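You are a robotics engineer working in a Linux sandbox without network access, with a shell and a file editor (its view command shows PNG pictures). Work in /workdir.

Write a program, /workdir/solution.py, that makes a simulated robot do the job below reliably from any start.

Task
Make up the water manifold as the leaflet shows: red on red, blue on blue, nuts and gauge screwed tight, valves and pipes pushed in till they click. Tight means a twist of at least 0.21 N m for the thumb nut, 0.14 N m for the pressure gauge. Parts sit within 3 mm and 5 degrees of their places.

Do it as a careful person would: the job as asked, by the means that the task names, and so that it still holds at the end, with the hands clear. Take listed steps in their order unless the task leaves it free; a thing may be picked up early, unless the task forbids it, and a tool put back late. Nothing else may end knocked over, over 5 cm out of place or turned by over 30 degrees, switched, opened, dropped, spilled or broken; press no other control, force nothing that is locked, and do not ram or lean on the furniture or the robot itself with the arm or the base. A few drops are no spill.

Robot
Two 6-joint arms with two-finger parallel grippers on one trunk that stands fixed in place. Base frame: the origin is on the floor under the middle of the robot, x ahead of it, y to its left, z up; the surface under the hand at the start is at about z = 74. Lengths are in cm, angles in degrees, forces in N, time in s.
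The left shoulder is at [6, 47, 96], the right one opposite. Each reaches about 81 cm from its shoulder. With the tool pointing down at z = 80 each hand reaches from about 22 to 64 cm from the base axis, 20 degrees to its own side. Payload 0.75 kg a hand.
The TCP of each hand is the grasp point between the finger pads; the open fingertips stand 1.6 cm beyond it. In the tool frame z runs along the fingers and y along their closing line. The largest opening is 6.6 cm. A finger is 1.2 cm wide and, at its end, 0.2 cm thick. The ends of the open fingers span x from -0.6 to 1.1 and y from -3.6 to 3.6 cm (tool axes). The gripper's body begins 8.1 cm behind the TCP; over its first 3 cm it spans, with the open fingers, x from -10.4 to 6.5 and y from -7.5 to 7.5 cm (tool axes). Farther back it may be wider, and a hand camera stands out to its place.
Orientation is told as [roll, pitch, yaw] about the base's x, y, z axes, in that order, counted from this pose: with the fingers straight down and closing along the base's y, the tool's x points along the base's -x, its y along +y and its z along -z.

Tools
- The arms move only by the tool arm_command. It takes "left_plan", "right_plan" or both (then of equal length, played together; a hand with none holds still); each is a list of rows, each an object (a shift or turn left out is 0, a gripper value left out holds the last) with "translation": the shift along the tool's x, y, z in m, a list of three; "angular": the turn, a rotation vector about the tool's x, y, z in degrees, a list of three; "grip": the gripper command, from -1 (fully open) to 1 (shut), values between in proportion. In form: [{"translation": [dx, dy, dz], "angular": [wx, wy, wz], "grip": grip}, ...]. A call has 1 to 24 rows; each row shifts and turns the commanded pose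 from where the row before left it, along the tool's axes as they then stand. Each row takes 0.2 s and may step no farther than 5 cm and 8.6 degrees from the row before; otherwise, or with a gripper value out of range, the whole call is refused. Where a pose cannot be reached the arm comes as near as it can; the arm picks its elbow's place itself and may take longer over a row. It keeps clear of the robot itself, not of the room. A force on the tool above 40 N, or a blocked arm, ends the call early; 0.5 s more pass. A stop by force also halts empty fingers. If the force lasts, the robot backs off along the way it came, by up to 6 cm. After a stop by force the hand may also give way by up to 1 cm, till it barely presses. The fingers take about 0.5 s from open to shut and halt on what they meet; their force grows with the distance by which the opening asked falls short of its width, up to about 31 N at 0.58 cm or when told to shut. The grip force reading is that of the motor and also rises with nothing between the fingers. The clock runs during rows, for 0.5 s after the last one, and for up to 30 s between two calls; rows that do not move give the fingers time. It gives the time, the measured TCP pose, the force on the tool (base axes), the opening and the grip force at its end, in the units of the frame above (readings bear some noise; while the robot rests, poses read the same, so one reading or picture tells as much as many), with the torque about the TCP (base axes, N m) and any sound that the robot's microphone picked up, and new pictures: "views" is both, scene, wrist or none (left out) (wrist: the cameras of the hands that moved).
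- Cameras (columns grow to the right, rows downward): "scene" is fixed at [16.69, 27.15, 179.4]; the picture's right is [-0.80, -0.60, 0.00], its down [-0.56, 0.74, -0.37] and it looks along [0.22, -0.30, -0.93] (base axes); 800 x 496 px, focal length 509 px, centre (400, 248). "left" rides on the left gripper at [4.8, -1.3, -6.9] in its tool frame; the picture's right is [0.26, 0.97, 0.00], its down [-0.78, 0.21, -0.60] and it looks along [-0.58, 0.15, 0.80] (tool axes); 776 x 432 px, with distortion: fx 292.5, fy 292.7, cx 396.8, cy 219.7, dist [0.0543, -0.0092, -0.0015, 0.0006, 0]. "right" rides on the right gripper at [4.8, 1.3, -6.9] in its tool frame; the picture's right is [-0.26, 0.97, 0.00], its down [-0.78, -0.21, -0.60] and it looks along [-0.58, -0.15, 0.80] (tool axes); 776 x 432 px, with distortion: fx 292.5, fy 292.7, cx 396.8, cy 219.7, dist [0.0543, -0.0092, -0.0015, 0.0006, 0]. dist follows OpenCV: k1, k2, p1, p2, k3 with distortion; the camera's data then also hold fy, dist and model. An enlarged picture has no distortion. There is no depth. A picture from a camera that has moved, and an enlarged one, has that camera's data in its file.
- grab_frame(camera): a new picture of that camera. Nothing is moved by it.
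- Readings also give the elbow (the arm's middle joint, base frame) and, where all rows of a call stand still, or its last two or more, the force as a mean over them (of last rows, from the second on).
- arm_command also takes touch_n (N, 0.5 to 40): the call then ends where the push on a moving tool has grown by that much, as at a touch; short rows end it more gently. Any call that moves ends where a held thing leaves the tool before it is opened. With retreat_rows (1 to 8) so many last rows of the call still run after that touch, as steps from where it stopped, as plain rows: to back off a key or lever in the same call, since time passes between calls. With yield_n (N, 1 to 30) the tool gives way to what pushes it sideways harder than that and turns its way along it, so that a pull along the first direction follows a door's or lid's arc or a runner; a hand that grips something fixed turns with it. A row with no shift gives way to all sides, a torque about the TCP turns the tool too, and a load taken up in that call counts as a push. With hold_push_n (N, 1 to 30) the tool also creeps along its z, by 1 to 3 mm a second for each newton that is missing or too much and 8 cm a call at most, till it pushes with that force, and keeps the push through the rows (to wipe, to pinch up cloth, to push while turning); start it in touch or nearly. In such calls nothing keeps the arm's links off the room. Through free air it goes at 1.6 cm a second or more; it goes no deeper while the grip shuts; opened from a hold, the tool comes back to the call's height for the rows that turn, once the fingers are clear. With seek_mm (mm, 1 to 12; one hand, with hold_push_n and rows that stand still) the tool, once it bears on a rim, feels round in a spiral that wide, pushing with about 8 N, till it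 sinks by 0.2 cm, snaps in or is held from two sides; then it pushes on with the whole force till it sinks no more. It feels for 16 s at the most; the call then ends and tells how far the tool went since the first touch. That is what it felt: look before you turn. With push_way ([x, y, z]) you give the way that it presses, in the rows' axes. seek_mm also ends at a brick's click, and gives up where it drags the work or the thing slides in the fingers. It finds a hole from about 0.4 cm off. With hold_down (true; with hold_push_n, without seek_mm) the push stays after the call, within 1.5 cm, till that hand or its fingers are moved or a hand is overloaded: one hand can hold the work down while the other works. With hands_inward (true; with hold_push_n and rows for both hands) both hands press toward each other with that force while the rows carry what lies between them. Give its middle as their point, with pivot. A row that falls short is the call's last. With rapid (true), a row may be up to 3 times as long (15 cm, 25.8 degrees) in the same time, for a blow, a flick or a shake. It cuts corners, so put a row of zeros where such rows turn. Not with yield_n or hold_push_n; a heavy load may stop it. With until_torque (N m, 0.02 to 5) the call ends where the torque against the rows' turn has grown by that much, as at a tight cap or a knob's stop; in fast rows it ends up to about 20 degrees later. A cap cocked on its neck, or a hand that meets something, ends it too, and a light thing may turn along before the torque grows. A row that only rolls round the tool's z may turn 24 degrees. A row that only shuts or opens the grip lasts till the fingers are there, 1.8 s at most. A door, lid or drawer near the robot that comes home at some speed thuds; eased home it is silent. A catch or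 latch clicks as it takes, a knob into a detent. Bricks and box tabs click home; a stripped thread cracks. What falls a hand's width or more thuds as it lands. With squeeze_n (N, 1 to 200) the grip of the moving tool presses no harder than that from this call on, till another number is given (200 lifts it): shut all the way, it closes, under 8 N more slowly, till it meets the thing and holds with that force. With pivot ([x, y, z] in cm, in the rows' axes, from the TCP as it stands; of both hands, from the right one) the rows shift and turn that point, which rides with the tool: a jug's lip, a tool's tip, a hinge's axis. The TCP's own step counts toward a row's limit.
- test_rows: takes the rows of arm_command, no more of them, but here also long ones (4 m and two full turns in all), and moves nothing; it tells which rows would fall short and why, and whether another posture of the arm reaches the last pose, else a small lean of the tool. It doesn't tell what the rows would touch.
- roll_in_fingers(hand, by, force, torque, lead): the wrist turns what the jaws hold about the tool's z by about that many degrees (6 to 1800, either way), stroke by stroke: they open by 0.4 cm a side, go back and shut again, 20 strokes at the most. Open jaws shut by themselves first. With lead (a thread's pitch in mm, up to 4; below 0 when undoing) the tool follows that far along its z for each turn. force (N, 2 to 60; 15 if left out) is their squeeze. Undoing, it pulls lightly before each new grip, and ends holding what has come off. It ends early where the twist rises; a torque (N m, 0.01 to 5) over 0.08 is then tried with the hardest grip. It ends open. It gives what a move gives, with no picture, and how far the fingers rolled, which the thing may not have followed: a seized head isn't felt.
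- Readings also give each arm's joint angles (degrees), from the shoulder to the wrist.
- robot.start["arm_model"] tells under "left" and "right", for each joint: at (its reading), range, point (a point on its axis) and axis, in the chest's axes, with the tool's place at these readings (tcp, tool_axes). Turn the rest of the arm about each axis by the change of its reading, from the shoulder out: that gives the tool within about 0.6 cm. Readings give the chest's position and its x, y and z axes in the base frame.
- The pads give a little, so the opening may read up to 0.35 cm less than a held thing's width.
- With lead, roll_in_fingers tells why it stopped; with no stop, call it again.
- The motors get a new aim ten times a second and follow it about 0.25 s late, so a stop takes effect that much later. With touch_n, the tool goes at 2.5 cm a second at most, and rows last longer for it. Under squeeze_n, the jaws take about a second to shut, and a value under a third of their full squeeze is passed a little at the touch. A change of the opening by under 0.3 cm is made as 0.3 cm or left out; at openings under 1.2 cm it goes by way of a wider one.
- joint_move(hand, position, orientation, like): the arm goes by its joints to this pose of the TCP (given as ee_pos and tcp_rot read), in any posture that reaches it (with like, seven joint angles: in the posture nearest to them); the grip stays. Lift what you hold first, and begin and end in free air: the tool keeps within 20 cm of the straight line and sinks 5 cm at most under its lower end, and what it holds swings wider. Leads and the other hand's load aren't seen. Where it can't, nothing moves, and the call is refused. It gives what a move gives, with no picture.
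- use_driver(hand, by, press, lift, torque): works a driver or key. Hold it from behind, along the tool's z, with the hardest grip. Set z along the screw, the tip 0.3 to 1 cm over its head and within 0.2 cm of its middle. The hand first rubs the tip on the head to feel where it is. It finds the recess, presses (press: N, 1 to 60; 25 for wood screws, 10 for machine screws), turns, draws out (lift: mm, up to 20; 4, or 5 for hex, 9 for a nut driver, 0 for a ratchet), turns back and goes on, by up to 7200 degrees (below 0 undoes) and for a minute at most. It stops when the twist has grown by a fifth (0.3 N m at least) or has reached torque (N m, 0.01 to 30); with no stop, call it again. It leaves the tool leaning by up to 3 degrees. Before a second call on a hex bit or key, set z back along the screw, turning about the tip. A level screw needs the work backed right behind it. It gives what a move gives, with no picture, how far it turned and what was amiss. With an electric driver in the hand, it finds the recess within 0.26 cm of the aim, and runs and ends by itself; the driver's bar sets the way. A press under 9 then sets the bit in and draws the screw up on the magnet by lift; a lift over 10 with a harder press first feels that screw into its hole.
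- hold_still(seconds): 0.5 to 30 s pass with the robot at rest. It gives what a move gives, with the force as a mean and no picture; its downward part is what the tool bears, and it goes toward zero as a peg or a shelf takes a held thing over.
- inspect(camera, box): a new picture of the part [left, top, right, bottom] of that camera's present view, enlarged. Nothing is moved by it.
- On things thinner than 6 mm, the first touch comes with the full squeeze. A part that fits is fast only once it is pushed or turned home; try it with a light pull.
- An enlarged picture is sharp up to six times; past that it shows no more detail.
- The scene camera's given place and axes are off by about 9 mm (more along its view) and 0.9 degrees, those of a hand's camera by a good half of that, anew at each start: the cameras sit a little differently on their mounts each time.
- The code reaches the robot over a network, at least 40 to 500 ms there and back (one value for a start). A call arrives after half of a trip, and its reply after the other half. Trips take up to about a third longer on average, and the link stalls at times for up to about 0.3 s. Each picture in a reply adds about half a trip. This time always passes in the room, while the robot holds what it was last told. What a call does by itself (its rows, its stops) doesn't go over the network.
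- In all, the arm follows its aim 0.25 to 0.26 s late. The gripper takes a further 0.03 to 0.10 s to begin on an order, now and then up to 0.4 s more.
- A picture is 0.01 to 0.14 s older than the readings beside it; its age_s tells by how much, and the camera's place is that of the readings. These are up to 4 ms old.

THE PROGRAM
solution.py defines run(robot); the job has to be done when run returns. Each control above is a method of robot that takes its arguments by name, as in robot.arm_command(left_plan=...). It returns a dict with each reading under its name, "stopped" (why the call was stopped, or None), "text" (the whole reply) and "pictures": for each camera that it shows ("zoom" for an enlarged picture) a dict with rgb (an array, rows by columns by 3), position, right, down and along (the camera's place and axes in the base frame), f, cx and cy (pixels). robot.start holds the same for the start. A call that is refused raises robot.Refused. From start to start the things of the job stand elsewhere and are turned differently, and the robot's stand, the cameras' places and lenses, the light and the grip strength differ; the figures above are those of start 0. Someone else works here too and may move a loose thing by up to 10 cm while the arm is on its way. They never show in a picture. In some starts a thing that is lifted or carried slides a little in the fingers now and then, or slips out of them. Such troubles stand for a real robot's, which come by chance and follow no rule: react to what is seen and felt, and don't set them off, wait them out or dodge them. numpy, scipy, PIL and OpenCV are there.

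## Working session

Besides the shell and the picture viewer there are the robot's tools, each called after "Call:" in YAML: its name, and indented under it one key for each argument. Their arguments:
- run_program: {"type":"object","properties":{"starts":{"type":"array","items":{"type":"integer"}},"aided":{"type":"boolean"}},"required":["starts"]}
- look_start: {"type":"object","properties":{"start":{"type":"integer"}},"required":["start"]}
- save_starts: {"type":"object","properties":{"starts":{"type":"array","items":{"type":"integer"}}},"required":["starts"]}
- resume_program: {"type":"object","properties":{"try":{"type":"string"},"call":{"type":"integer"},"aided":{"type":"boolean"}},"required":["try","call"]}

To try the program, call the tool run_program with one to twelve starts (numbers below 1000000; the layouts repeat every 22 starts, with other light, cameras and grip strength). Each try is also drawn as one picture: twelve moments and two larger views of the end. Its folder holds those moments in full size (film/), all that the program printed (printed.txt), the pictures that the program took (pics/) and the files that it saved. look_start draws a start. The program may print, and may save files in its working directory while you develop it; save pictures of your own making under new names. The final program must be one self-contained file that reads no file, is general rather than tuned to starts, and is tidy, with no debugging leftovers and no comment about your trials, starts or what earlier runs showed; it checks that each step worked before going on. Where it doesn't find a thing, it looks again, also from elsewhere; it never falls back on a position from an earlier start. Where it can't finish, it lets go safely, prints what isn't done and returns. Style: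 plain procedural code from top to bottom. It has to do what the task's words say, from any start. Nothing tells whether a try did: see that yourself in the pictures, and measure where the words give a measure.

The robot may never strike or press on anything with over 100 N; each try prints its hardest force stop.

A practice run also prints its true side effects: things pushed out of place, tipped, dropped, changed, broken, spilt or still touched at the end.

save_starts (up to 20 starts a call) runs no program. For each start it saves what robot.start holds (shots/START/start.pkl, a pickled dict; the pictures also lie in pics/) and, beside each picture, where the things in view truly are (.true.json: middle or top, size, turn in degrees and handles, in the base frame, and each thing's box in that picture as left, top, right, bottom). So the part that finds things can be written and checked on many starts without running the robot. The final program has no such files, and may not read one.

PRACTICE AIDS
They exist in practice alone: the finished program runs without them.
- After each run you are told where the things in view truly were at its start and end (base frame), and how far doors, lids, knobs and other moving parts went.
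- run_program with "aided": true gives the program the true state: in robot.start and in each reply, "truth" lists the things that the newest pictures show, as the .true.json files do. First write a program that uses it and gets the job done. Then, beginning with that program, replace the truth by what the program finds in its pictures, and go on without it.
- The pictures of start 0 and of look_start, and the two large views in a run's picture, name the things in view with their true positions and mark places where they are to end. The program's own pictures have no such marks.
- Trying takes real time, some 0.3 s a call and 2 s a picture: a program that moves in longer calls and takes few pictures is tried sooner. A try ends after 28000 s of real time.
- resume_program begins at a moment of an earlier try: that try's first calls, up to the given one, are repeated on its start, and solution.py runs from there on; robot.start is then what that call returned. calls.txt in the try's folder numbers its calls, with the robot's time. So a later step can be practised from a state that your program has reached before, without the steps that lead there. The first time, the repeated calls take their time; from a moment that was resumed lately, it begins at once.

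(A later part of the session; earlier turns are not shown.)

```bash
cd /workdir && cat src/i_plan.py
```

```text
# ---------------------------------------------------------------- planning grasps and hand-overs

LEAST_REACH_LEFT, RISE, REGRASP_COST = 2.6, 4.0, 14.0
LEANS = (-90, -75, -60, -50, -40, -30, -20, -10, 0, 10, 20, 30, 40, 50, 60, 75, 90)
FULL_TURN = range(0, 360, 15)
# For each kind: its width between the fingers, how much wider they open, and the axis about which it is round or long.
GRIP = {'valve': (2.45, 1.4, Z), 'pipe': (1.5, 1.7, Z), 'nut': (3.1, 1.4, Z), 'gauge': (4.8, 1.6, Z),
        'header': (2.4, 2.6, X), 'bar': (2.4, 1.4, Y), 'board': (3.04, 1.4, Z)}


def width_for(kind, holds):
    """A part's width between the fingers, for tool poses in its frame."""
    if kind != 'valve':
        return np.full(holds.shape[:-2], GRIP[kind][0])
    height = (holds @ np.r_[PAD, 1])[..., 2]
    return np.select([height < 2, (height < 6) & (np.abs(holds[..., 1, 1]) > 0.79)], [1.5, 3.62], GRIP[kind][0])


def opening_for(kind, holds):
    return width_for(kind, holds) + GRIP[kind][1]


def pinch(point, azimuth, lean, roll=0):
    """The tool's pose, in a part's frame, in which the pads meet at this point."""
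    return pose(point, turn(Z * azimuth) @ turn(X * roll) @ tool_rotation(0, lean)) @ pose(-PAD * (abs(lean) > 0, 1, 1))


def closes_freely(shape, tool, width):
    """Whether nothing that sticks out of the part gets between the fingers."""
    x, y, z = apply(inverse(tool), shape.edges[:, :3]).T
    x0, x1, inner, _ = finger_section(z)
    between = (z < 1.85) & (x > x0 - 0.25) & (x < x1 + 0.25) & (np.abs(y) < OPEN / 2)
    return not (between & (np.abs(y) > width / 2 + inner + 0.15)).any()


def valve_ways():
    """A valve is held beside its handle or across it, and by one of its ends where it lies too near to something."""
    beside = [((0, 0, z), azimuth, lean, 0, (lean / 25) ** 2 + (z < 6) / 2)
              for z in (5.9, 6.8) for azimuth in FULL_TURN for lean in LEANS[1:-1] if abs(wrap(azimuth, 180)) > 40]
    beside = [way for way in beside if closes_freely(shape_of('valve', RED), pinch(*way[:4]), GRIP['valve'][0] + 0.1)]
    across = [(turn(Z * (side + off)) @ (-0.25 * np.sign(lean), (-0.6, 0.6)[side > 0], 4.7), side + off, lean, 0,
               (lean / 35) ** 2 + (off / 15) ** 2 + 1) for side in (0, 180) for off in range(-30, 31, 10) for lean in LEANS]
    ends = [(turn(Z * azimuth) @ (-0.25 * np.sign(lean), 0, z), azimuth, lean, 0, 25)
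            for z in (0.7, 7.3) for azimuth in FULL_TURN for lean in (-90, 90)]
    return beside + across + ends


@cache
def grasps_of(kind, colour):
    """The ways to hold a part: tool poses in its frame with their costs, and the turns that leave the part the same."""
    spins = [np.eye(4)]
    if kind == 'header':
        ways = [((0.3, 0, 2.5), azimuth, lean, roll, (lean / 30) ** 2 + (roll / 25) ** 2)
                for azimuth in (0, 180) for lean in LEANS[3:-3] for roll in range(-50, 51, 10)]
    elif kind == 'bar':
        spins.append(flat_pose(0, 0, 0, 180))
        ways = [((0, y, 1.15 + abs(roll) / 40), 90, lean, roll, (lean / 30) ** 2 + abs(y) / 2 + (roll / 4) ** 2)
                for y in (-3, 0, 3) for lean in LEANS[3:-3] for roll in (-14, -7, 0, 7, 14)]
    elif kind == 'board':
        ways = [((x, y, BOARD_HEIGHT + 1.2), azimuth, lean, 0, (lean / 15) ** 2) for x in (-STUD_X, STUD_X)
                for y in (-ROW_Y, ROW_Y) for azimuth in (90, 270) for lean in LEANS[4:-4]]
    elif kind == 'valve':
        ways = valve_ways()
    else:
        spins = [flat_pose(0, 0, 0, azimuth) for azimuth in FULL_TURN]
        heights = {'pipe': (6.0, 7.4), 'nut': (1.25,), 'gauge': (3.2,)}[kind]
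        ways = [((0, 0, z), 0, lean, 0, (lean / 25) ** 2 + (z > 7)) for z in heights for lean in LEANS]
        ways = [way for way in ways if closes_freely(shape_of(kind, colour), pinch(*way[:4]), GRIP[kind][0] + 0.1)]
    return Record(tools=np.array([pinch(*way[:4]) for way in ways]), costs=np.array([way[4] for way in ways]),
                  spins=np.array(spins))


def posture_costs(arm, tools):
    """How awkward each of these tool poses is for the arm; infinite where it can't get there."""
    joints, left = true_joints(arm, tools)
    joints = joints - arm.errors[OFFSETS]
    inside = np.minimum(joints - JOINT_LOW, JOINT_HIGH - joints).min(-1)
    cost = (np.maximum(6.5 - left, 0) / 1.6) ** 2 + (np.maximum(25 - joints[..., 4], 0) / 8) ** 2
    cost += (np.maximum(25 - inside, 0) / 15) ** 2 + (np.maximum(left - 25, 0) / 6) ** 2
    return np.where((inside > 6) & (joints[..., 4] > 10) & (left > LEAST_REACH_LEFT), cost, np.inf), joints


def reach_costs(arm, tools):
    """The cost of coming down to each of these tool poses from above."""
    (low, low_joints), (high, high_joints) = posture_costs(arm, tools), posture_costs(arm, pose(Z * RISE) @ tools)
    camera_rise = tools[..., 2, :3] @ arm.mount[:3, 2]
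    cost = (low + high) / 2 + (np.maximum(camera_rise + 0.6, 0) / 0.3) ** 2
    return np.where(np.abs(high_joints - low_joints).max(-1) < 45, cost, np.inf)


@cache
def room_of_part(kind, colour, up):
    """A room with nothing but the part, afloat, with this direction of its own upward; and the part's pose in it."""
    at = pose(Z * (TABLE + 16), Rotation.align_vectors([Z], [up])[0].as_matrix())
    return make_room([make_thing(kind, colour, at)]), at


def grasp_costs(room, arm, part, at, tools):
    """The cost of taking or leaving the part, at this pose, with each of the tool poses given in its frame."""
    costs = reach_costs(arm, at @ tools)
    reached = np.isfinite(costs)
    if room is not None and reached.any():
        holds, (own_room, afloat) = tools[reached], room_of_part(part.kind, part.colour, tuple(at[2, :3].round(1)))
        openings = opening_for(part.kind, holds)
        gaps = np.minimum(arm_clearance(room, arm, at @ holds, openings), 3 * hand_clearance(own_room, afloat @ holds, openings))
        costs[reached] += np.where(gaps > 0.1, 1 / np.maximum(gaps, 0.2) ** 2, np.inf)
    return costs


def make_place(base, at, depth=0.0, cost=0.0, seat=None):
    """A place for a part: on what, where on that, and how deep it has to be lowered into it."""
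    return Record(base=base, at=at, depth=depth, cost=cost, seat=seat)


def pose_of(place):
    return place.base.pose @ place.at


def can_screw(holds):
    return holds[..., 2, 2] < -0.99


def place_costs(room, arm, part, place, holds):
    """The costs of the holds (tool poses in the part's frame) at a place, for each spin of the part."""
    costs = grasp_costs(room, arm, part, pose_of(place), grasps_of(part.kind, part.colour).spins[:, None] @ holds)
    if place.seat and part.kind in TIGHT:
        costs[:, ~can_screw(holds)] += np.inf if place.seat.part else REGRASP_COST
    return costs


def free_holes(job, part):
    """The empty holes in the trays that can keep this part upright."""
    taken, places = np.array([thing.pose[:3, 3] for thing in without(standing(job), [part])]), []
    for tray in of_kind(job, 'tray') * (part.kind in SUNK):
        for kind, slot, hole in tray_slots(tray.colour):
            fits = hole and (kind != 'gauge' or part.kind == 'gauge')
            if fits and norm(taken - apply(tray.pose, slot[:3, 3]), axis=1).min() > 1.5:
                depth = SUNK[part.kind] + 1.2 * (part.kind == 'gauge' != kind)
                places += [make_place(tray, flat_pose(*slot[:2, 3], TRAY_HEIGHT - depth, yaw), depth, (kind != part.kind) / 2)
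                           for yaw in range(0, 360, 45 if part.kind == 'valve' else 360)]
    return places


def flat_rests(job, room, part, most=70):
    """Clear flat spots on the trays and on the table between them where the part can lie as it lay."""
    (left, right), places = of_kind(job, 'tray'), []
    skin, attitude = skin_of(part.kind, part.colour), part.attitude
    if part.kind == 'valve' and is_lying(part):
        attitude = turn(Y * np.copysign(90, -attitude[2, 0]))
    for _ in range(40 * most):
        ends = [apply(tray.pose, (job.random.uniform(-14, 14), 0, 0)) for tray in (left, right)]
        spot = ends[0] + job.random.uniform() * (ends[1] - ends[0])
        at = pose(spot, turn(Z * job.random.uniform(0, 360)) @ attitude)
        points = apply(at, skin)
        tops = top_at(room, points)
        lift = Z * (tops.max() - points[:, 2].min())
        if np.ptp(tops) < 0.1 and clearance(room, points + lift + Z * 0.3) > 1.2:
            base = base_under(job, spot)
            places.append(make_place(base, inverse(base.pose) @ shifted(at, lift), cost=1 + 20 * (part.kind in SUNK and not is_lying(part))))
            if len(places) == most:
                break
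    return places


def covers(thing, point):
    local = apply(inverse(thing.pose), point)[:2]
    return bool((local > thing.shape.low[:2]).all() and (local < thing.shape.high[:2]).all())


def base_under(job, point):
    return next((thing for thing in standing(job) if thing.kind in ('tray', 'board') and covers(thing, point)), job.things[0])


def is_lying(part):
    return part.attitude[2, 2] < 0.7


def plan_route(job, part, goals, with_rests):
    """The cheapest way to bring a part to one of the goals, by way of rests where one grasp won't do.

    Gives the first arm and grasp, and all places with the cost that is left once the part is there.
    """
    room, grasps = room_without(job, part), grasps_of(part.kind, part.colour)
    rests = free_holes(job, part) + flat_rests(job, room, part) if with_rests else []
    places, doubt = goals + rests, job.doubt * job.random.random((2, len(grasps.costs)))
    costs = np.array([[place_costs(room, arm, part, place, grasps.tools).min(0) for place in places] for arm in job.arms])
    fees = np.array([place.cost + REGRASP_COST * (index >= len(goals)) for index, place in enumerate(places)])
    left = np.where(np.arange(len(places)) < len(goals), fees, np.inf)
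    for _ in range(4):
        onward = (costs + left[:, None]).min(1) + grasps.costs + doubt
        left[len(goals):] = ((costs + onward[:, None]).min((0, 2)) + fees)[len(goals):]
    picks = np.array([grasp_costs(room, arm, part, part.pose, grasps.spins[:, None] @ grasps.tools) for arm in job.arms])
    totals = picks + onward[:, None]
    arm, spin, grasp = np.unravel_index(totals.argmin(), totals.shape)
    return Record(part=part, cost=totals.min(), arm=job.arms[arm], spin=grasps.spins[spin], hold=grasps.tools[grasp],
                  places=places, left=left, room=room)


def best_route(job, parts, goals):
    """The cheapest route of any of these parts."""
    routes = [plan_route(job, part, goals, False) for part in parts]
    if min(route.cost for route in routes) > 1.3 * REGRASP_COST:
        routes = [plan_route(job, part, goals, True) for part in parts]
    route = min(routes, key=lambda route: route.cost)
    if not np.isfinite(route.cost):
        raise Setback(f'no way to carry the {name_of(route.part)} was found')
    return route


def best_place(arm, route):
    """Where to bring the part as it truly sits in the hand, and with which spin."""
    holds = inverse(arm.hold)[None]
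    totals = np.array([place_costs(route.room, arm, arm.held, place, holds)[:, 0] for place in route.places]) + route.left[:, None]
    place, spin = np.unravel_index(totals.argmin(), totals.shape)
    if not np.isfinite(totals.min()):
        raise Setback(f'the {name_of(arm.held)} sits badly in the hand')
    return route.places[place], grasps_of(arm.held.kind, arm.held.colour).spins[spin]


def make_seats():
    """The parts' places on the board in the leaflet's order, each with the seat under it and how deep it goes in."""
    def seat(kind, colour, x, y, z, depth, under=None):
        return Record(kind=kind, colour=colour, at=flat_pose(x, y, BOARD_HEIGHT + z), depth=depth, under=under,
                      part=None, fast=False, done=False)

    headers = {colour: seat('header', colour, 0, side * ROW_Y, 0, 0.94) for colour, side in SIDE.items()}
    clamped = STUD_TOP - BOARD_HEIGHT - BLOCK_HEIGHT
    bars = [seat('bar', None, x, 0, BLOCK_HEIGHT, clamped) for x in (-STUD_X, STUD_X)]
    nuts = [seat('nut', None, x, 0, BLOCK_HEIGHT + 1.2, clamped - 1.2) for x in (-STUD_X, STUD_X)]
    gauge = seat('gauge', None, GAUGE_X, ROW_Y, GAUGE_PORT_TOP - 1.0, 1.0, headers[BLUE])
    valves = [seat('valve', colour, x, side * ROW_Y, PORT_TOP - SUNK['valve'], SUNK['valve'], headers[colour])
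              for colour, side in SIDE.items() for x in PORT_X]
    pipes = [seat('pipe', valve.colour, *valve.at[:2, 3], PORT_TOP + VALVE_TOP - SUNK['valve'] - 2.3, 2.3, valve) for valve in valves]
    return [*headers.values(), *bars, *nuts, gauge, *valves, *pipes]


def place_of(job, seat):
    """A seat as a place on the part under it, or on the board."""
    if seat.under:
        return make_place(seat.under.part, inverse(seat.under.at) @ seat.at, seat.depth, seat=seat)
    return make_place(of_kind(job, 'board')[0], seat.at, seat.depth, seat=seat)


def open_seats(job):
    """The unfinished seats of the leaflet's current step."""
    unfinished = [seat for seat in job.seats if not seat.done]
    return [seat for seat in unfinished if seat.kind == unfinished[0].kind]


def parts_for(job, seat):
    """The parts that could go in a seat."""
    return [part for part in standing(job) if (part.kind, part.colour) == (seat.kind, seat.colour) and part.seat is None]


def part_for(job, seat):
    """The part that suits a seat best when the like seats get theirs too."""
    seats, parts = [other for other in open_seats(job) if other.colour == seat.colour and not other.part], parts_for(job, seat)
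    costs = [[min(plan_route(job, part, [place_of(job, other)], False).cost, 2 * REGRASP_COST)
              + (norm((part.pose - pose_of(place_of(job, other)))[:3, 3]) / 20) ** 2 for part in parts] for other in seats]
    return [parts[column] for row, column in zip(*linear_sum_assignment(costs)) if seats[row] is seat]
```

```bash
cd /workdir && cat src/j_skills.py
```

```text
# ---------------------------------------------------------------- taking and putting parts

LOAD, STROKE = {'header': 1.0}, 145
FINGERTIP, FIRM_SLACK = np.array([0.33, 0, 1.6]), np.array([0.08, 0.08, 0.2, 0.6, 0.6, 0])


def look_at(job, arm, thing, slack=None, member=None):
    """Looks at a thing, and more widely if it isn't found at once. Gives the view."""
    for widening in (1, 3):
        view, share = look(job, arm, thing, widening * np.array(slack_of(thing) if slack is None else slack), member)
        if share > SEEN:
            return view
    if thing.kind not in BASES and not (thing.seat and (thing.seat.fast or thing.seat.done)):
        lose(thing)
    raise Setback(f'the {name_of(thing)} is not where it was')


def hover_height(job, arm, tool, least, opening):
    """How far above a tool pose the hand and its load are safe even if they arrive a little off."""
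    rises = np.arange(least, 16, 0.5)
    gaps = load_clearance(make_room(standing(job)), arm, np.array([shifted(tool, Z * (rise - 1.2)) for rise in rises]), opening)
    return rises[np.argmax(np.r_[gaps[:-1] > 1.3, True])]


def approach(job, route):
    """Brings the open hand over a part and looks where that truly lies; tells whether the grasp is still clear."""
    arm, part, hold = route.arm, route.part, route.hold
    part.pose = part.pose @ route.spin
    for other in without(job.arms, [arm]):
        park(job, other)
    rise = hover_height(job, arm, part.pose @ hold, 2.0, opening_for(part.kind, hold))
    travel(job, arm, raised(arm, part.pose @ hold, rise))
    set_opening(job, arm, opening_for(part.kind, hold))
    for _ in range(4):
        look_at(job, arm, part)
        above = raised(arm, part.pose @ hold, rise)
        far = miss_of(arm, above) > 0.6
        settle(job, arm, above, 0.15)
        if not far:
            break
    return np.isfinite(grasp_costs(room_without(job, part), arm, part, part.pose, hold[None])[0])


def grip(job, route):
    """Lowers the open fingers round a part, guided by the hand camera, and shuts them."""
    arm, part, hold = route.arm, route.part, route.hold
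    if (tool_pose(arm) - part.pose @ hold)[2, 3] > RISE + 0.3:
        settle(job, arm, shifted(part.pose @ hold, Z * RISE), 0.2)
    glide(job, arm, shifted(part.pose @ hold, Z * 0.3), step=0.8)
    look_at(job, arm, part)
    settle(job, arm, part.pose @ hold, 0.12)
    if miss_of(arm, part.pose @ hold) > 0.45:
        raise Setback(f'the fingers did not get round the {name_of(part)}')
    set_opening(job, arm, 0, squeeze_n=200)
    debug('gripped', arm.width, base_twist(part.pose @ hold, tool_pose(arm)))  #dbg
    if abs(arm.width + 0.05 - width_for(part.kind, hold)) > 0.4:
        raise Setback(f'the fingers missed the {name_of(part)}')
    arm.hold = inverse(tool_pose(arm)) @ part.pose
    arm.hold[1, 3] -= apply(arm.hold @ hold, PAD)[1]


def reach_for(job, parts, goals):
    """Plans how to bring one of the parts to one of the goals, and grips that part. Gives the route."""
    for _ in range(3):
        route = best_route(job, parts, goals)
        say('route', name_of(route.part), route.arm.name, route.cost, route.part.pose[:3, 3], 'lean', angle_between((route.part.pose @ route.spin @ route.hold)[:3, 2], -Z))  #dbg
        if approach(job, route):
            break
    grip(job, route)
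    route.arm.held = route.part
    return route


def check_load(job, arm, view):
    still_held(arm)
    if see_held(job, arm, view) < SEEN and see_held(job, arm, view, 4.0) < SEEN:
        raise Setback(f'the {name_of(arm.held)} is not seen in the hand')


def lift(job, arm):
    """Lifts the gripped part out of its place and looks how it sits in the hand."""
    above = shifted(tool_pose(arm), Z * (arm.held.depth + 1.8))
    lift_off(arm.held)
    arm.lag_covariance = arm.lag_covariance + lag_doubt(LOAD.get(arm.held.kind, 0.3))
    glide(job, arm, above, step=0.8)
    settle(job, arm, above, 0.4)
    check_load(job, arm, look(job, arm)[0])


def tool_over(arm, place, spin, rise):
    return shifted(pose_of(place) @ spin, Z * rise) @ inverse(arm.hold)


def height_over(arm, place):
    return (arm.held.pose[:3, 3] - pose_of(place)[:3, 3])[2]


def look_at_place(job, arm, place):
    check_load(job, arm, look_at(job, arm, root_of(place.base), member=place.base.base and place.base))


def aim(job, arm, place, spin, rise, tolerance):
    """Brings the held part to this height over its place by looking and correcting."""
    for _ in range(4):
        look_at_place(job, arm, place)
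        goal = tool_over(arm, place, spin, rise)
        miss = miss_of(arm, goal)
        debug('aim', miss)  #dbg
        settle(job, arm, goal, tolerance)
        if miss < 3 * tolerance:
            break


def lower(job, arm, place, spin, rise):
    """Lowers the held part gently; gives how much too high it stays."""
    glide(job, arm, tool_over(arm, place, spin, rise), step=0.4, free=False)
    debug('lower to', rise, 'at', height_over(arm, place), base_twist(tool_over(arm, place, spin, rise), tool_pose(arm)), joint_lag(arm) - arm.bias)  #dbg
    return height_over(arm, place) - rise


def wiggle(job, arm, place, spin, rise):
    """Presses the held part lightly on its place and feels round in a small spiral; gives how much too high it stays."""
    goal = tool_over(arm, place, spin, rise)
    offsets = [turn(Z * 60 * row) @ X * radius for row, radius in enumerate(np.linspace(0.15, 0.4, 18))] + [0 * X]
    follow(job, arm, [joints_to_read(arm, shifted(goal, offset)) for offset in offsets], free=False)
    debug('wiggle to', rise, 'at', height_over(arm, place), base_twist(goal, tool_pose(arm)), joint_lag(arm) - arm.bias)  #dbg
    return height_over(arm, place) - rise


def viewing_pose(arm, point):
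    """A tool pose from which the hand camera looks down on a point."""
    way = (point - arm.shoulder) * (1, 1, 0)
    spot = arm.shoulder + unit(way) * np.clip(norm(way) - 14, 25, 50)
    return pose(spot, tool_rotation(np.degrees(np.arctan2(way[1], way[0]))))


def get_bearings(job, arm):
    """Learns the errors of an arm's readings from its own fingertips and from views of its tray and the board."""
    for width in (3.0, OPEN):
        set_opening(job, arm, width)
        calibrate_camera(job, arm)
    for thing in (min(of_kind(job, 'tray'), key=lambda tray: norm(centre_of(tray) - arm.shoulder)), of_kind(job, 'board')[0]):
        travel(job, arm, viewing_pose(arm, centre_of(thing)))
        if look(job, arm)[1] < SEEN:
            raise Setback(f'the {arm.name} hand camera does not see the {name_of(thing)}')
    park(job, arm)
    arm.has_bearings = True


def enter(job, arm, place, spin):
    """Starts the held part in its place, and tries again where it lands on the rim."""
    goal = tool_over(arm, place, spin, 0)
    travel(job, arm, raised(arm, goal, hover_height(job, arm, goal, place.depth + 1.5, arm.width)))
    aim(job, arm, place, spin, place.depth + 1.5, 0.2)
    for _ in range(6):
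        aim(job, arm, place, spin, place.depth + 0.4, 0.1)
        if place.depth == 0 or any(move(job, arm, place, spin, place.depth - 0.8) < 0.45 for move in (lower, wiggle)):
            return
        glide(job, arm, tool_over(arm, place, spin, place.depth + 0.6), step=0.5)
    raise Setback(f'the {name_of(arm.held)} did not go in')


def let_go(job, arm, place):
    part = arm.held
    set_opening(job, arm, opening_for(part.kind, inverse(arm.hold)))
    come_to_rest(part, place)
    arm.held = None
    arm.lag_covariance = arm.lag_covariance + lag_doubt(LOAD.get(part.kind, 0.3))


def press(job, arm, goal, force):
    """Commands the joints beyond a tool pose by as much as gives this downward force there."""
    joints = joints_to_read(arm, goal)
    beyond = -force * np.degrees(jacobian(arm.shoulder, joints)[2]) / 100 / STIFFNESS
    aim_now = arm.joints + joint_lag(arm) - arm.bias
    return follow(job, arm, np.linspace(aim_now, joints + beyond, 4)[1:], free=False)


def push_home(job, arm, goal):
    """Pushes down at a tool pose, harder and harder till there is a click."""
    for force in (3, 9, 15, 21, 27, 32):
        reply = press(job, arm, goal, force)
        debug('press', force, base_twist(goal, tool_pose(arm)), joint_lag(arm) - arm.bias, reply[arm.name + '_force'], arm.width)  #dbg
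        clicked = 'snap' in job.heard or 'click' in job.heard
        if clicked or reply['short']:
            break
    press(job, arm, tool_pose(arm), 0)
    return clicked


def push_on_top(job, arm, part):
    """Pushes a part home with the shut fingertips on its top, where the pads have slid along it."""
    def tips_over(rise):
        return pose(part.pose[:3, 3] + Z * (part.shape.high[2] + rise), rotation) @ pose(-FINGERTIP)

    rotation = tool_pose(arm)[:3, :3]
    glide(job, arm, shifted(tool_pose(arm), Z * (tips_over(2.0) - tool_pose(arm))[2, 3]), step=0.8)
    set_opening(job, arm, 0)
    for rise in (2.0, 0.8):
        settle(job, arm, tips_over(rise), 0.12)
        look_at(job, arm, part, FIRM_SLACK)
    settle(job, arm, tips_over(0.6), 0.1)
    glide(job, arm, tips_over(-1.0 * (part.kind == 'valve')), step=0.4, free=False)
    return push_home(job, arm, shifted(tips_over(0), Z * (tool_pose(arm) - tips_over(0))[2, 3]))


def swivel(job, arm, place):
    """Turns the held valve in its socket till its handle points as the leaflet shows."""
    for _ in range(4):
        look_at_place(job, arm, place)
        error = yaw_of(inverse(pose_of(place)) @ arm.held.pose)
        debug('swivel', error, height_over(arm, place))  #dbg
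        if abs(error) < 1.3:
            return
        glide(job, arm, about(pose_of(place), (0, 0, 0, 0, 0, -error)) @ tool_pose(arm), free=False)


def roll(job, arm, angle, step, grip=None, **options):
    """Sets the grip, if one is given, and rolls the tool about its own axis."""
    count = int(abs(angle) / step) + 1
    rows = [{'grip': grip}] * (grip is not None) + [{'angular': [0, 0, float(angle / count)]}] * count
    reply = job.robot.arm_command(**{arm.name + '_plan': rows}, **options)
    take_readings(job, reply)
    arm.command = arm.command @ flat_pose(0, 0, 0, angle)
    if reply['stopped']:
        forget_command(arm)
    return reply


def centre_on(job, arm, part, place, height):
    """Looks how far a part is screwed in and sets the open hand upright on its axis; gives what is left to go."""
    look_at(job, arm, part, (0.04, 0.04, 0.25, 0.3, 0.3, 0))
    left = (part.pose - pose_of(place))[2, 3]
    azimuth = yaw_of(tool_pose(arm) @ pose(rotation=TOOL_DOWN))
    settle(job, arm, pose(part.pose[:3, 3] + Z * (height - 0.3 * left), tool_rotation(azimuth)), 0.12)
    debug('centred, left', left)  #dbg
    return left


def screw_down(job, arm, place):
    """Turns the held part down its thread with a light grip, stroke by stroke, then tight with a firm one."""
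    part, height = arm.held, (tool_pose(arm) - arm.held.pose)[2, 3]
    open_grip, wanted = grip_for(sum(GRIP[part.kind][:2])), 1.4 * TIGHT[part.kind] + 0.07
    roll(job, arm, -STROKE - arm.joints[5], 23.9, squeeze_n=7)
    roll(job, arm, STROKE - arm.joints[5], 23.9, until_torque=0.12)
    let_go(job, arm, place)
    part.pose = shifted(pose_of(place), Z * (part.pose - pose_of(place))[2, 3])
    for stroke in range(16):
        roll(job, arm, -STROKE - arm.joints[5], 23.9, open_grip)
        if stroke % 3 == 0 and centre_on(job, arm, part, place, height) < -0.2:
            break
        reply = roll(job, arm, STROKE - arm.joints[5], 23.9, 1, until_torque=0.12)
        debug('stroke', stroke, (tool_pose(arm) - pose_of(place))[2, 3] - height, arm.width, reply[arm.name + '_ft_torque'])  #dbg
        part.pose = shifted(part.pose, Z * -0.08)
        if reply['stopped']:
            break
    roll(job, arm, -STROKE / 2 - arm.joints[5], 23.9, open_grip)
    centre_on(job, arm, part, place, height)
    set_opening(job, arm, 0, squeeze_n=200)
    twist = 0.0
    for _ in range(60):
        roll(job, arm, np.clip((wanted - twist) / STIFFNESS[5] + 0.5, 0.8, 2.5), 3)
        twist = np.mean([job.robot.hold_still(seconds=0.5)[arm.name + '_ft_torque'][2] for _ in range(2)])
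        debug('twist', twist, arm.joints[5], joint_lag(arm)[5], arm.width)  #dbg
        if twist > wanted:
            break
    roll(job, arm, -joint_lag(arm)[5], 3)
    send(job, arm, [arm.command], open_grip)
    return twist > wanted


def make_fast(job, arm, place, spin):
    """Screws or pushes the held part home in its seat, and lets go."""
    part, seat = arm.held, place.seat
    if part.kind in TIGHT:
        seat.fast = screw_down(job, arm, place)
        return
    seat.fast = seat.fast or push_home(job, arm, tool_over(arm, place, spin, 0))
    if part.kind == 'valve':
        swivel(job, arm, place)
    let_go(job, arm, place)
    seat.fast = seat.fast or push_on_top(job, arm, part)


def finish(job, arm, place, spin):
    """Brings home a held part that has entered its place, lets go and looks how it sits."""
    part, seat = arm.held, place.seat
    only_started = seat and part.kind in TIGHT and not can_screw(inverse(arm.hold))
    fastened = seat and part.kind in (*TIGHT, *SUNK) and not only_started
    come_to_rest(part, place)
    if fastened:
        make_fast(job, arm, place, spin)
    else:
        lower(job, arm, place, spin, height_over(arm, place) - 0.4 if only_started else -0.5)
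        let_go(job, arm, place)
    glide(job, arm, shifted(tool_pose(arm), Z * 3), step=0.8)
    if not seat or only_started:
        look_at(job, arm, part)
        say('rested', name_of(part), pose_twist(inverse(pose_of(place) @ spin) @ part.pose))  #dbg
        return
    part.pose = pose_of(place) @ spin
    look_at(job, arm, part, np.r_[FIRM_SLACK[:5], slack_of(part)[5]])
    error = np.abs(pose_twist(inverse(pose_of(place) @ spin) @ part.pose))
    say('put', name_of(part), seat.fast, pose_twist(inverse(pose_of(place) @ spin) @ part.pose))  #dbg
    if (fastened and not seat.fast) or error[:3].max() > 0.4 or error[3:].max() > 3.5:
        raise Setback(f'the {name_of(part)} is not home')
    part.pose[2, 3], seat.done = pose_of(place)[2, 3], True


def put(job, arm, place, spin):
    job.heard = ''
    enter(job, arm, place, spin)
    save_state(job)  #dbg
    finish(job, arm, place, spin)


def carry(job, parts, goals):
    """Brings one of the parts to one of the goals, by way of rests where one grasp won't do."""
    for _ in range(5):
        route = reach_for(job, parts, goals)
        lift(job, route.arm)
        place, spin = best_place(route.arm, route)
        put(job, route.arm, place, spin)
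        if any(place is goal for goal in goals):
            return
        parts = [route.part]
    raise Setback(f'the {name_of(parts[0])} did not get to its place')


def fill(job, seat):
    """Fills a seat, or finishes the part that is already in it."""
    place = place_of(job, seat)
    if seat.part and seat.kind in (*TIGHT, *SUNK):
        arm = reach_for(job, [seat.part], [place]).arm
        job.heard, spins = '', grasps_of(seat.kind, seat.colour).spins
        finish(job, arm, place, min(spins, key=lambda spin: gap(pose_of(place) @ spin, seat.part.pose)[1]))
        return
    if not (seat.part or parts_for(job, seat)):
        raise Setback(f'no {name_of(seat)} is found')
    carry(job, [seat.part] if seat.part else (job.doubt < 4 and part_for(job, seat)) or parts_for(job, seat), [place])
```

```bash
cd /workdir && cat src/l_board.py src/m_main.py dev/aid.py dev/t1.py
```

```text
# ---------------------------------------------------------------- sliding the board into reach

def gap_between_trays(job):
    """The y of the middle of the gap between the trays, and half its width."""
    walls = [apply(tray.pose, (0, SIDE[tray.colour] * 20.2, 0))[1] for tray in of_kind(job, 'tray')]
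    return np.mean(walls), np.ptp(walls) / 2


def seat_costs(job, seat, board_poses):
    """How awkward it is to fill a seat, for each of these poses of the board."""
    grasps, part, costs = grasps_of(seat.kind, seat.colour), make_thing(seat.kind, seat.colour), []
    for arm in job.arms:
        picks = [grasp_costs(None, arm, other, other.pose, grasps.spins[:, None] @ grasps.tools).min(0) for other in parts_for(job, seat)]
        fetching = np.min(picks + [np.full(len(grasps.costs), REGRASP_COST)], 0) + grasps.costs
        places = [make_place(Record(pose=at), seat.at, seat=seat) for at in board_poses]
        costs.append([(place_costs(None, arm, part, place, grasps.tools) + fetching).min() for place in places])
    return np.minimum(np.min(costs, 0), 200)


def best_board_pose(job, board):
    """Where the board should lie, crosswise between the trays, for the arms to reach all its seats well."""
    middle, half = gap_between_trays(job)
    spots = grid_over(front_line(job) + np.array([9.5, 13]), middle + max(half - 19, 0) * np.array([-1, 0, 1]), TABLE)
    poses = [board.pose] + [flat_pose(*spot, yaw) for spot in spots for yaw in (-90, 90)]
    costs = sum(seat_costs(job, seat, poses) for seat in job.seats)
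    debug('board costs', costs)  #dbg
    return poses[np.argmin(costs + [0, *(8 + gap(board.pose, at)[1] / 10 for at in poses[1:])])]


def board_path(job, board, goal):
    """Poses that bring the board to a goal, clear of the trays: forward, round and into place."""
    middle, half = gap_between_trays(job)
    start, end = (np.r_[at[:2, 3], yaw_of(at)] for at in (board.pose, goal))
    end[2] = start[2] + wrap(end[2] - start[2])
    turning = [np.r_[front_line(job) + 13, start[1:]], np.r_[front_line(job) + 13, end[1:]]]
    stations = [start, *turning * bool(abs(end[2] - start[2]) > 25), end]
    x, y, yaw = np.concatenate([np.linspace(a, b, int(np.abs((b - a) / (1.5, 1.5, 4)).max()) + 2)[1:]
                                for a, b in zip(stations, stations[1:])]).T
    spare = np.maximum(half - 16.5 * np.abs(np.sin(np.radians(yaw))) - 10 * np.abs(np.cos(np.radians(yaw))) - 2, 0)
    return np.array([flat_pose(*row) for row in zip(x, np.clip(y, middle - spare, middle + spare), [TABLE] * len(x), yaw)])


def in_the_way(job, board, goal):
    """The loose parts that the board would run into."""
    path = board_path(job, board, goal)
    return [thing for thing in standing(job) if thing.kind in RESTS and root_of(thing).kind != 'tray'
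            and (np.abs(spread_out(inverse(path), box_corners(thing)))[..., :2] < board.shape.high[:2] + 2.5).all(-1).any()]


def board_grasp(job, board, path):
    """The arm and the hold on a pocket that bring the board farthest along its path."""
    room, grasps = room_without(job, board), grasps_of('board', None)
    costs = np.array([[grasp_costs(room, arm, board, at, grasps.tools) for arm in job.arms] for at in [board.pose, *path]])
    reached = np.logical_and.accumulate(np.isfinite(costs))
    totals = np.where(reached, costs, 40).mean(0) + grasps.costs + np.where(reached[:3].all(0), 0, np.inf)
    totals += job.doubt * job.random.random(totals.shape)
    if not np.isfinite(totals.min()):
        raise Setback('no hold on the board was found')
    arm, grasp = np.unravel_index(totals.argmin(), totals.shape)
    say('board grasp', job.arms[arm].name, grasps.tools[grasp][:3, 3], totals.min(), reached[:, arm, grasp].sum(), len(path))  #dbg
    return Record(part=board, arm=job.arms[arm], hold=grasps.tools[grasp], spin=np.eye(4), room=room)


def flattened(at):
    return flat_pose(*at[:2, 3], 0, yaw_of(at))


def lies_at(board, goal):
    distance, angle = gap(board.pose, goal)
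    return distance < 1.5 and angle < 5


def drag_board(job, route, goal):
    """Slides the gripped board along its path, a stretch and a look at a time, as far as the arm reaches."""
    arm, board = route.arm, route.part
    for _ in range(14):
        slip = flattened(inverse(board.pose) @ tool_pose(arm) @ inverse(route.hold))
        hold, path = slip @ route.hold, board_path(job, board, goal)[:7]
        path = path[np.logical_and.accumulate([np.isfinite(grasp_costs(route.room, arm, board, at, route.hold[None])[0]) for at in path])]
        debug('drag', board.pose[:2, 3], yaw_of(board.pose), 'slip', base_twist(route.hold, hold), len(path), arm.width)  #dbg
        if lies_at(board, goal) or not len(path) or max(np.divide(gap(hold, route.hold), (0.9, 12))) > 1:
            return
        trailing = base_twist(arm.read, arm.command) - jacobian(arm.shoulder, arm.joints) @ arm.bias
        ahead = np.r_[0.7 * np.clip(trailing[:2], -3, 3), 0] * (len(path) < 4)
        reply = follow(job, arm, [joints_to_read(arm, shifted(at @ hold, ahead)) for at in path], free=False)
        debug('  dragged', base_twist(path[-1] @ hold, tool_pose(arm)), joint_lag(arm) - arm.bias, reply[arm.name + '_force'])  #dbg
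        board.pose = shifted(flattened(tool_pose(arm) @ inverse(hold)), Z * TABLE)
        look_at(job, arm, board, (0.4, 0.4, 0, 0, 0, 2.5))
        if reply['short']:
            return


def place_board(job):
    """Slides the empty board to where the arms reach it well, after stowing the loose parts that are in its way."""
    board = of_kind(job, 'board')[0]
    goal = best_board_pose(job, board)
    say('board', board.pose[:2, 3], yaw_of(board.pose), 'to', goal[:2, 3], yaw_of(goal))  #dbg
    for _ in range(16):
        lying = [part for part in standing(job) if part.kind in SUNK and is_lying(part)]
        blocking = [] if lies_at(board, goal) else in_the_way(job, board, goal)
        if stow(job, without(lying, blocking) + blocking):
            continue
        if blocking:
            raise Setback(f'the {name_of(blocking[0])} is in the way of the board')
        if lies_at(board, goal):
            break
        route = board_grasp(job, board, board_path(job, board, goal))
        approach(job, route)
        grip(job, route)
        drag_board(job, route, goal)
        open_and_rise(job, route.arm)
        look_at(job, route.arm, board)
    job.board_placed = True


def stow(job, parts):
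    """Moves the part that is easiest to move into a hole of a tray, or on top of one; tells whether one could be moved."""
    options = []
    for part in parts:
        places = free_holes(job, part) or [place for place in flat_rests(job, room_without(job, part), part) if place.base.kind == 'tray']
        for place in places:
            place.cost += 6 * (part.colour not in (None, place.base.colour))
        options.append((plan_route(job, part, places, True).cost, part, places))
    cost, part, places = min(options, key=lambda option: option[0], default=(np.inf, None, None))
    if np.isfinite(cost):
        carry(job, [part], places)
    return np.isfinite(cost)


# ---------------------------------------------------------------- the job

MOST_SETBACKS_IN_A_ROW, MOST_SETBACKS = 9, 40


def open_and_rise(job, arm):
    """Takes the load off the hand, opens it a little and lifts it clear."""
    follow(job, arm, [arm.joints], free=False)
    set_opening(job, arm, min(arm.width + 1.4, OPEN) if arm.width > 1 else 0)
    glide(job, arm, raised(arm, tool_pose(arm), 4), step=0.8)


def put_aside(job, arm):
    """Puts the held part in a free hole or, failing that, down on clear ground."""
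    part = arm.held
    glide(job, arm, raised(arm, tool_pose(arm), 3), step=0.8)
    set_opening(job, arm, 0, squeeze_n=200)
    still_held(arm)
    room, part.attitude = make_room(standing(job)), part.pose[:3, :3]
    holes = free_holes(job, part) * (job.doubt < 4)
    places = holes + flat_rests(job, room, part)
    place, spin = best_place(arm, Record(room=room, places=places, left=np.array([place.cost for place in places])))
    if place.depth:
        put(job, arm, place, spin)
        return
    travel(job, arm, raised(arm, tool_over(arm, place, spin, 0), 2))
    lower(job, arm, place, spin, -0.5)
    let_go(job, arm, place)


def clear_hands(job):
    """Empties both hands safely and parks them out of the scene camera's way."""
    for arm in job.arms:
        if arm.held and arm.held.base is None and job.doubt < 10:
            put_aside(job, arm)
        if gap(tool_pose(arm), parking_pose(arm))[0] > 6:
            arm.held = None
            open_and_rise(job, arm)
            park(job, arm)


def start_job(robot):
    job = Record(robot=robot, arms=[make_arm(robot.start, name) for name in ('left', 'right')], things=make_things(),
                 seats=make_seats(), random=np.random.default_rng(0), doubt=0, camera=None, heard='', board_placed=False)
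    for arm in job.arms:
        arm.command = parking_pose(arm)
        angles = Rotation.from_matrix(arm.command[:3, :3] @ TOOL_DOWN).as_euler('xyz', True)
        take_readings(job, robot.joint_move(hand=arm.name, position=arm.command[:3, 3].tolist(), orientation=angles.tolist()))
    return job


def next_seat(job):
    """The seat to work on: one that is begun, else the one farthest from the arms, or another if that goes badly."""
    def nearness(seat):
        return not seat.part, -min(norm(pose_of(place_of(job, seat))[:3, 3] - arm.shoulder) for arm in job.arms)

    seats = sorted(open_seats(job), key=nearness)
    return seats[job.doubt // 6 % len(seats)]


def work(job):
    """Looks at the whole table, then goes on with the leaflet's steps till all are done or one goes wrong."""
    clear_hands(job)
    survey(job)
    say('survey; lost', [name_of(thing) for thing in job.things if thing.lost])  #dbg
    if of_kind(job, 'board')[0].lost:
        raise Setback('the board is not seen')
    for arm in job.arms:
        if not arm.has_bearings:
            get_bearings(job, arm)
    for kind in {seat.kind for seat in open_seats(job)} if job.board_placed else RESTS:
        if any(thing.lost for thing in of_kind(job, kind)):
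            search_with_hands(job, kind)
    if not job.board_placed:
        save_state(job)  #dbg
        place_board(job)
    while open_seats(job):
        save_state(job)  #dbg
        seat = next_seat(job)
        fill(job, seat)
        job.doubt *= not seat.done


def run(robot):
    job = start_job(robot)
    for _ in range(MOST_SETBACKS):
        try:
            finished = not open_seats(job)
            work(job)
            if finished and not open_seats(job):
                break
        except (Setback, robot.Refused) as setback:
            say('SETBACK', setback)  #dbg
            job.doubt += 2
            if job.doubt >= 2 * MOST_SETBACKS_IN_A_ROW:
                break
    try:
        job.doubt = 6
        clear_hands(job)
    except (Setback, robot.Refused) as setback:
        print(f'The hands could not be cleared: {setback}')
    missing = [name_of(seat) for seat in job.seats if not seat.done]
    print('Not done: ' + ', '.join(missing) if missing else 'The manifold is made up.')

import pickle, time
np.set_printoptions(precision=2, suppress=True, linewidth=200)
LOG = []
class Proxy:
    def __init__(s, robot): PROXY[0] = s; s.r = robot; s.start = robot.start; s.Refused = robot.Refused; s.n = 0; s.t = 0
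    def __getattr__(s, name):
        def call(**k):
            r = getattr(s.r, name)(**k); s.n += 1; s.t = r.get('time_s', s.t)
            LOG.append((name, k, {a: b for a, b in r.items() if a != 'pictures'}))
            if r.get('stopped') or r.get('heard'): say(name, 'stopped:', r.get('stopped'), 'heard:', r.get('heard'))
            return r
        return call
KIND = {'manifold backboard': 'board', 'hot header': 'header', 'cold header': 'header', 'clamp bar': 'bar', 'shutoff valve': 'valve', 'branch pipe': 'pipe', 'thumb nut': 'nut'}
def world_from_truth(truth):
    g = lambda n: [t for t in truth if t['name'] == n][0]
    things = [make_thing('table', None, pose((0, 0, 74)))]
    b = g('manifold backboard'); things.append(make_thing('board', None, flat_pose(*b['centre'][:2], 74, b['yaw'])))
    for n, c in (('hot header', RED), ('cold header', BLUE)):
        h = g(n); tray = make_thing('tray', c, flat_pose(*h['centre'][:2], 74, h['yaw']) @ pose((-.65, 0, 0))); things.append(tray)
        for kind, slot, hole in tray_slots(c):
            t = make_thing(kind, c if kind in ('header', 'valve', 'pipe') else None, tray.pose @ slot); t.base = tray; things.append(t)
    return things
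def overlay(view, group, others=(), scale=1):
    im = cv2.resize(view.rgb, None, fx=scale, fy=scale, interpolation=cv2.INTER_CUBIC) if scale != 1 else view.rgb.copy()
    e = visible_edges(view, group, others, most=4000)
    if len(e.points):
        o, s = edge_offsets(view, e, 2)
        ok = ((np.abs(o) < 1.3) & (s > 0)).any(1)
        for u, k in zip(e.pixels, ok):
            c = ((u + .5) * scale - .5)
            cv2.circle(im, (int(c[0] * 16), int(c[1] * 16)), 10 if scale < 2 else 16, (0, 255, 0) if k else (255, 0, 255), -1, cv2.LINE_AA, 4)
    return im
def zoom_at(job, arm, point, half=40):
    cam = camera_pose(arm, arm.errors); p = job.robot.start['pictures'][arm.name]
    u = cv2.projectPoints(apply(inverse(cam), point)[None].astype(float), np.zeros(3), np.zeros(3), np.array([[p['f'], 0, p['cx']], [0, p['fy'], p['cy']], [0, 0, 1]]), np.array(p['dist']))[0].ravel()
    b = [int(np.clip(u[0] - half * 1.8, 0, 776 - half * 3.6)), int(np.clip(u[1] - half, 0, 432 - half * 2))]
    v = make_view(job.robot.inspect(camera=arm.name, box=b + [b[0] + int(half * 3.6), b[1] + 2 * half])['pictures']['zoom'])
    v.pose = cam @ inverse(arm.read @ arm.mount) @ v.pose
    return v

import sys
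DBG = open('debug.txt', 'w') if 'OFFLINE' not in globals() else sys.stdout
PROXY = [None]
def fmt(a):
    if isinstance(a, float): return '%.2f' % a
    return str(a)
def debug(*a):
    p = PROXY[0]
    print(f'#{p.n} {p.t:.0f}s' if p else '', *map(fmt, a), file=DBG, flush=True)
def say(*a):
    p = PROXY[0]
    debug('==', *a); print(f'#{p.n} {p.t:.0f}s' if p else '', *map(fmt, a))
SHAPES = {id(shape_of(k, c)): (k, c) for k in SOLIDS for c in ((RED, BLUE) if k in ('header', 'valve', 'pipe', 'tray') else (-1, 1) if 'finger' in k else (None,))}
def snap(view, group, others=(), more=None):
    if PROXY[0]:
        raw = view.rgb
        with open('cases.pkl', 'ab') as f: pickle.dump((PROXY[0].n, more, view.pose, [(getattr(t, 'kind', None) or SHAPES[id(t.shape)][0], getattr(t, 'colour', None) or SHAPES[id(t.shape)][1], t.pose) for t in group], [(t.kind, t.colour, t.pose) for t in others], LOG[-1][2].get('truth')), f)
        if more: view.rgb = getattr(view, 'drawn', raw)
        view.drawn = overlay(view, group, others); view.rgb = raw
        cv2.imwrite(f'v{PROXY[0].n:04d}.jpg', view.drawn[..., ::-1], [1, 85])
def save_state(job):
    r, job.robot = job.robot, None
    pickle.dump(job, open(f'state_{r.n}.pkl', 'wb')); job.robot = r
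def load_state(robot, path):
    job = pickle.load(open('/workdir/runs/' + path, 'rb')); job.robot = robot; job.heard = ''
    robot.n = int(path.split('_')[-1][:-4])
    for t in job.things: t.shape = shape_of(t.kind, t.colour); t.pose = pose(t.pose[:3, 3], Rotation.from_matrix(t.pose[:3, :3]).as_matrix())
    for a in job.arms:
        if not hasattr(a, 'lag_covariance'): a.lag_covariance = lag_doubt(.5); a.play = PLAY.copy()
    return job
exec(open('/workdir/dev/lib2.py').read())
if '-v' not in sys.argv: debug=lambda *a:None
say=lambda *a:print(*map(fmt,a))
def load_job(s):
    job=Record(**pickle.load(open(f'/tmp/job{s}.pkl','rb')),robot=None)
    for t in job.things: t.shape=shape_of(t.kind,t.colour)
    return job
LINE=[]
def carry(job,parts,goals):
    for hop in range(5):
        route=best_route(job,parts,goals); arm,part=route.arm,route.part
        l0=angle_between((part.pose@route.spin@route.hold)[:3,2],-Z)
        lift_off(part); arm.held,arm.hold=part,inverse(route.hold)
        place,spin=best_place(arm,route); part.pose=pose_of(place)@spin; come_to_rest(part,place); arm.held=None
        LINE.append(f"{name_of(part).replace('red ','r').replace('blue ','b')[:2]}{arm.name[0].upper()}{route.cost:.0f}({l0:.0f},{angle_between((part.pose@route.hold)[:3,2],-Z):.0f})"+('' if place.seat else '>hole' if place.depth else '>flat'))
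        if place.seat: place.seat.done=not(part.kind in TIGHT and not can_screw(route.hold))
        if any(place is g for g in goals): return
        parts=[part]
def drag_board(job,r,goal):
    board=r.part
    for at in board_path(job,board,goal):
        if not np.isfinite(grasp_costs(r.room,r.arm,board,at,r.hold[None])[0]): break
        board.pose=at
    LINE.append(f'BOARD{r.arm.name[0].upper()}({angle_between(r.hold[:3,2],-Z):.0f})')
approach=grip=open_and_rise=look_at=save_state=say=lambda *a:True
def reach_for(job,parts,goals):
    r=best_route(job,parts,goals); LINE.append(f'regrip{r.arm.name[0].upper()}{r.cost:.0f}'); r.arm.held=r.part; return r
def finish(job,arm,place,spin): place.seat.done=True; arm.held=None
for s in [int(a) for a in sys.argv[1:] if a!='-v']:
    job=load_job(s); board=of_kind(job,'board')[0]; t0=time.time(); LINE.clear()
    goal=best_board_pose(job,board); print('==',s,board.pose[:2,3],round(yaw_of(board.pose)),'->',goal[:2,3],round(yaw_of(goal)),'gap',np.array(gap_between_trays(job)),'front %.1f'%front_line(job))
    try:
        place_board(job)
        while open_seats(job): fill(job,next_seat(job))
    except Setback as e: LINE.append('!!! '+str(e))
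    print(' '.join(LINE),'%.0fs'%(time.time()-t0))
```

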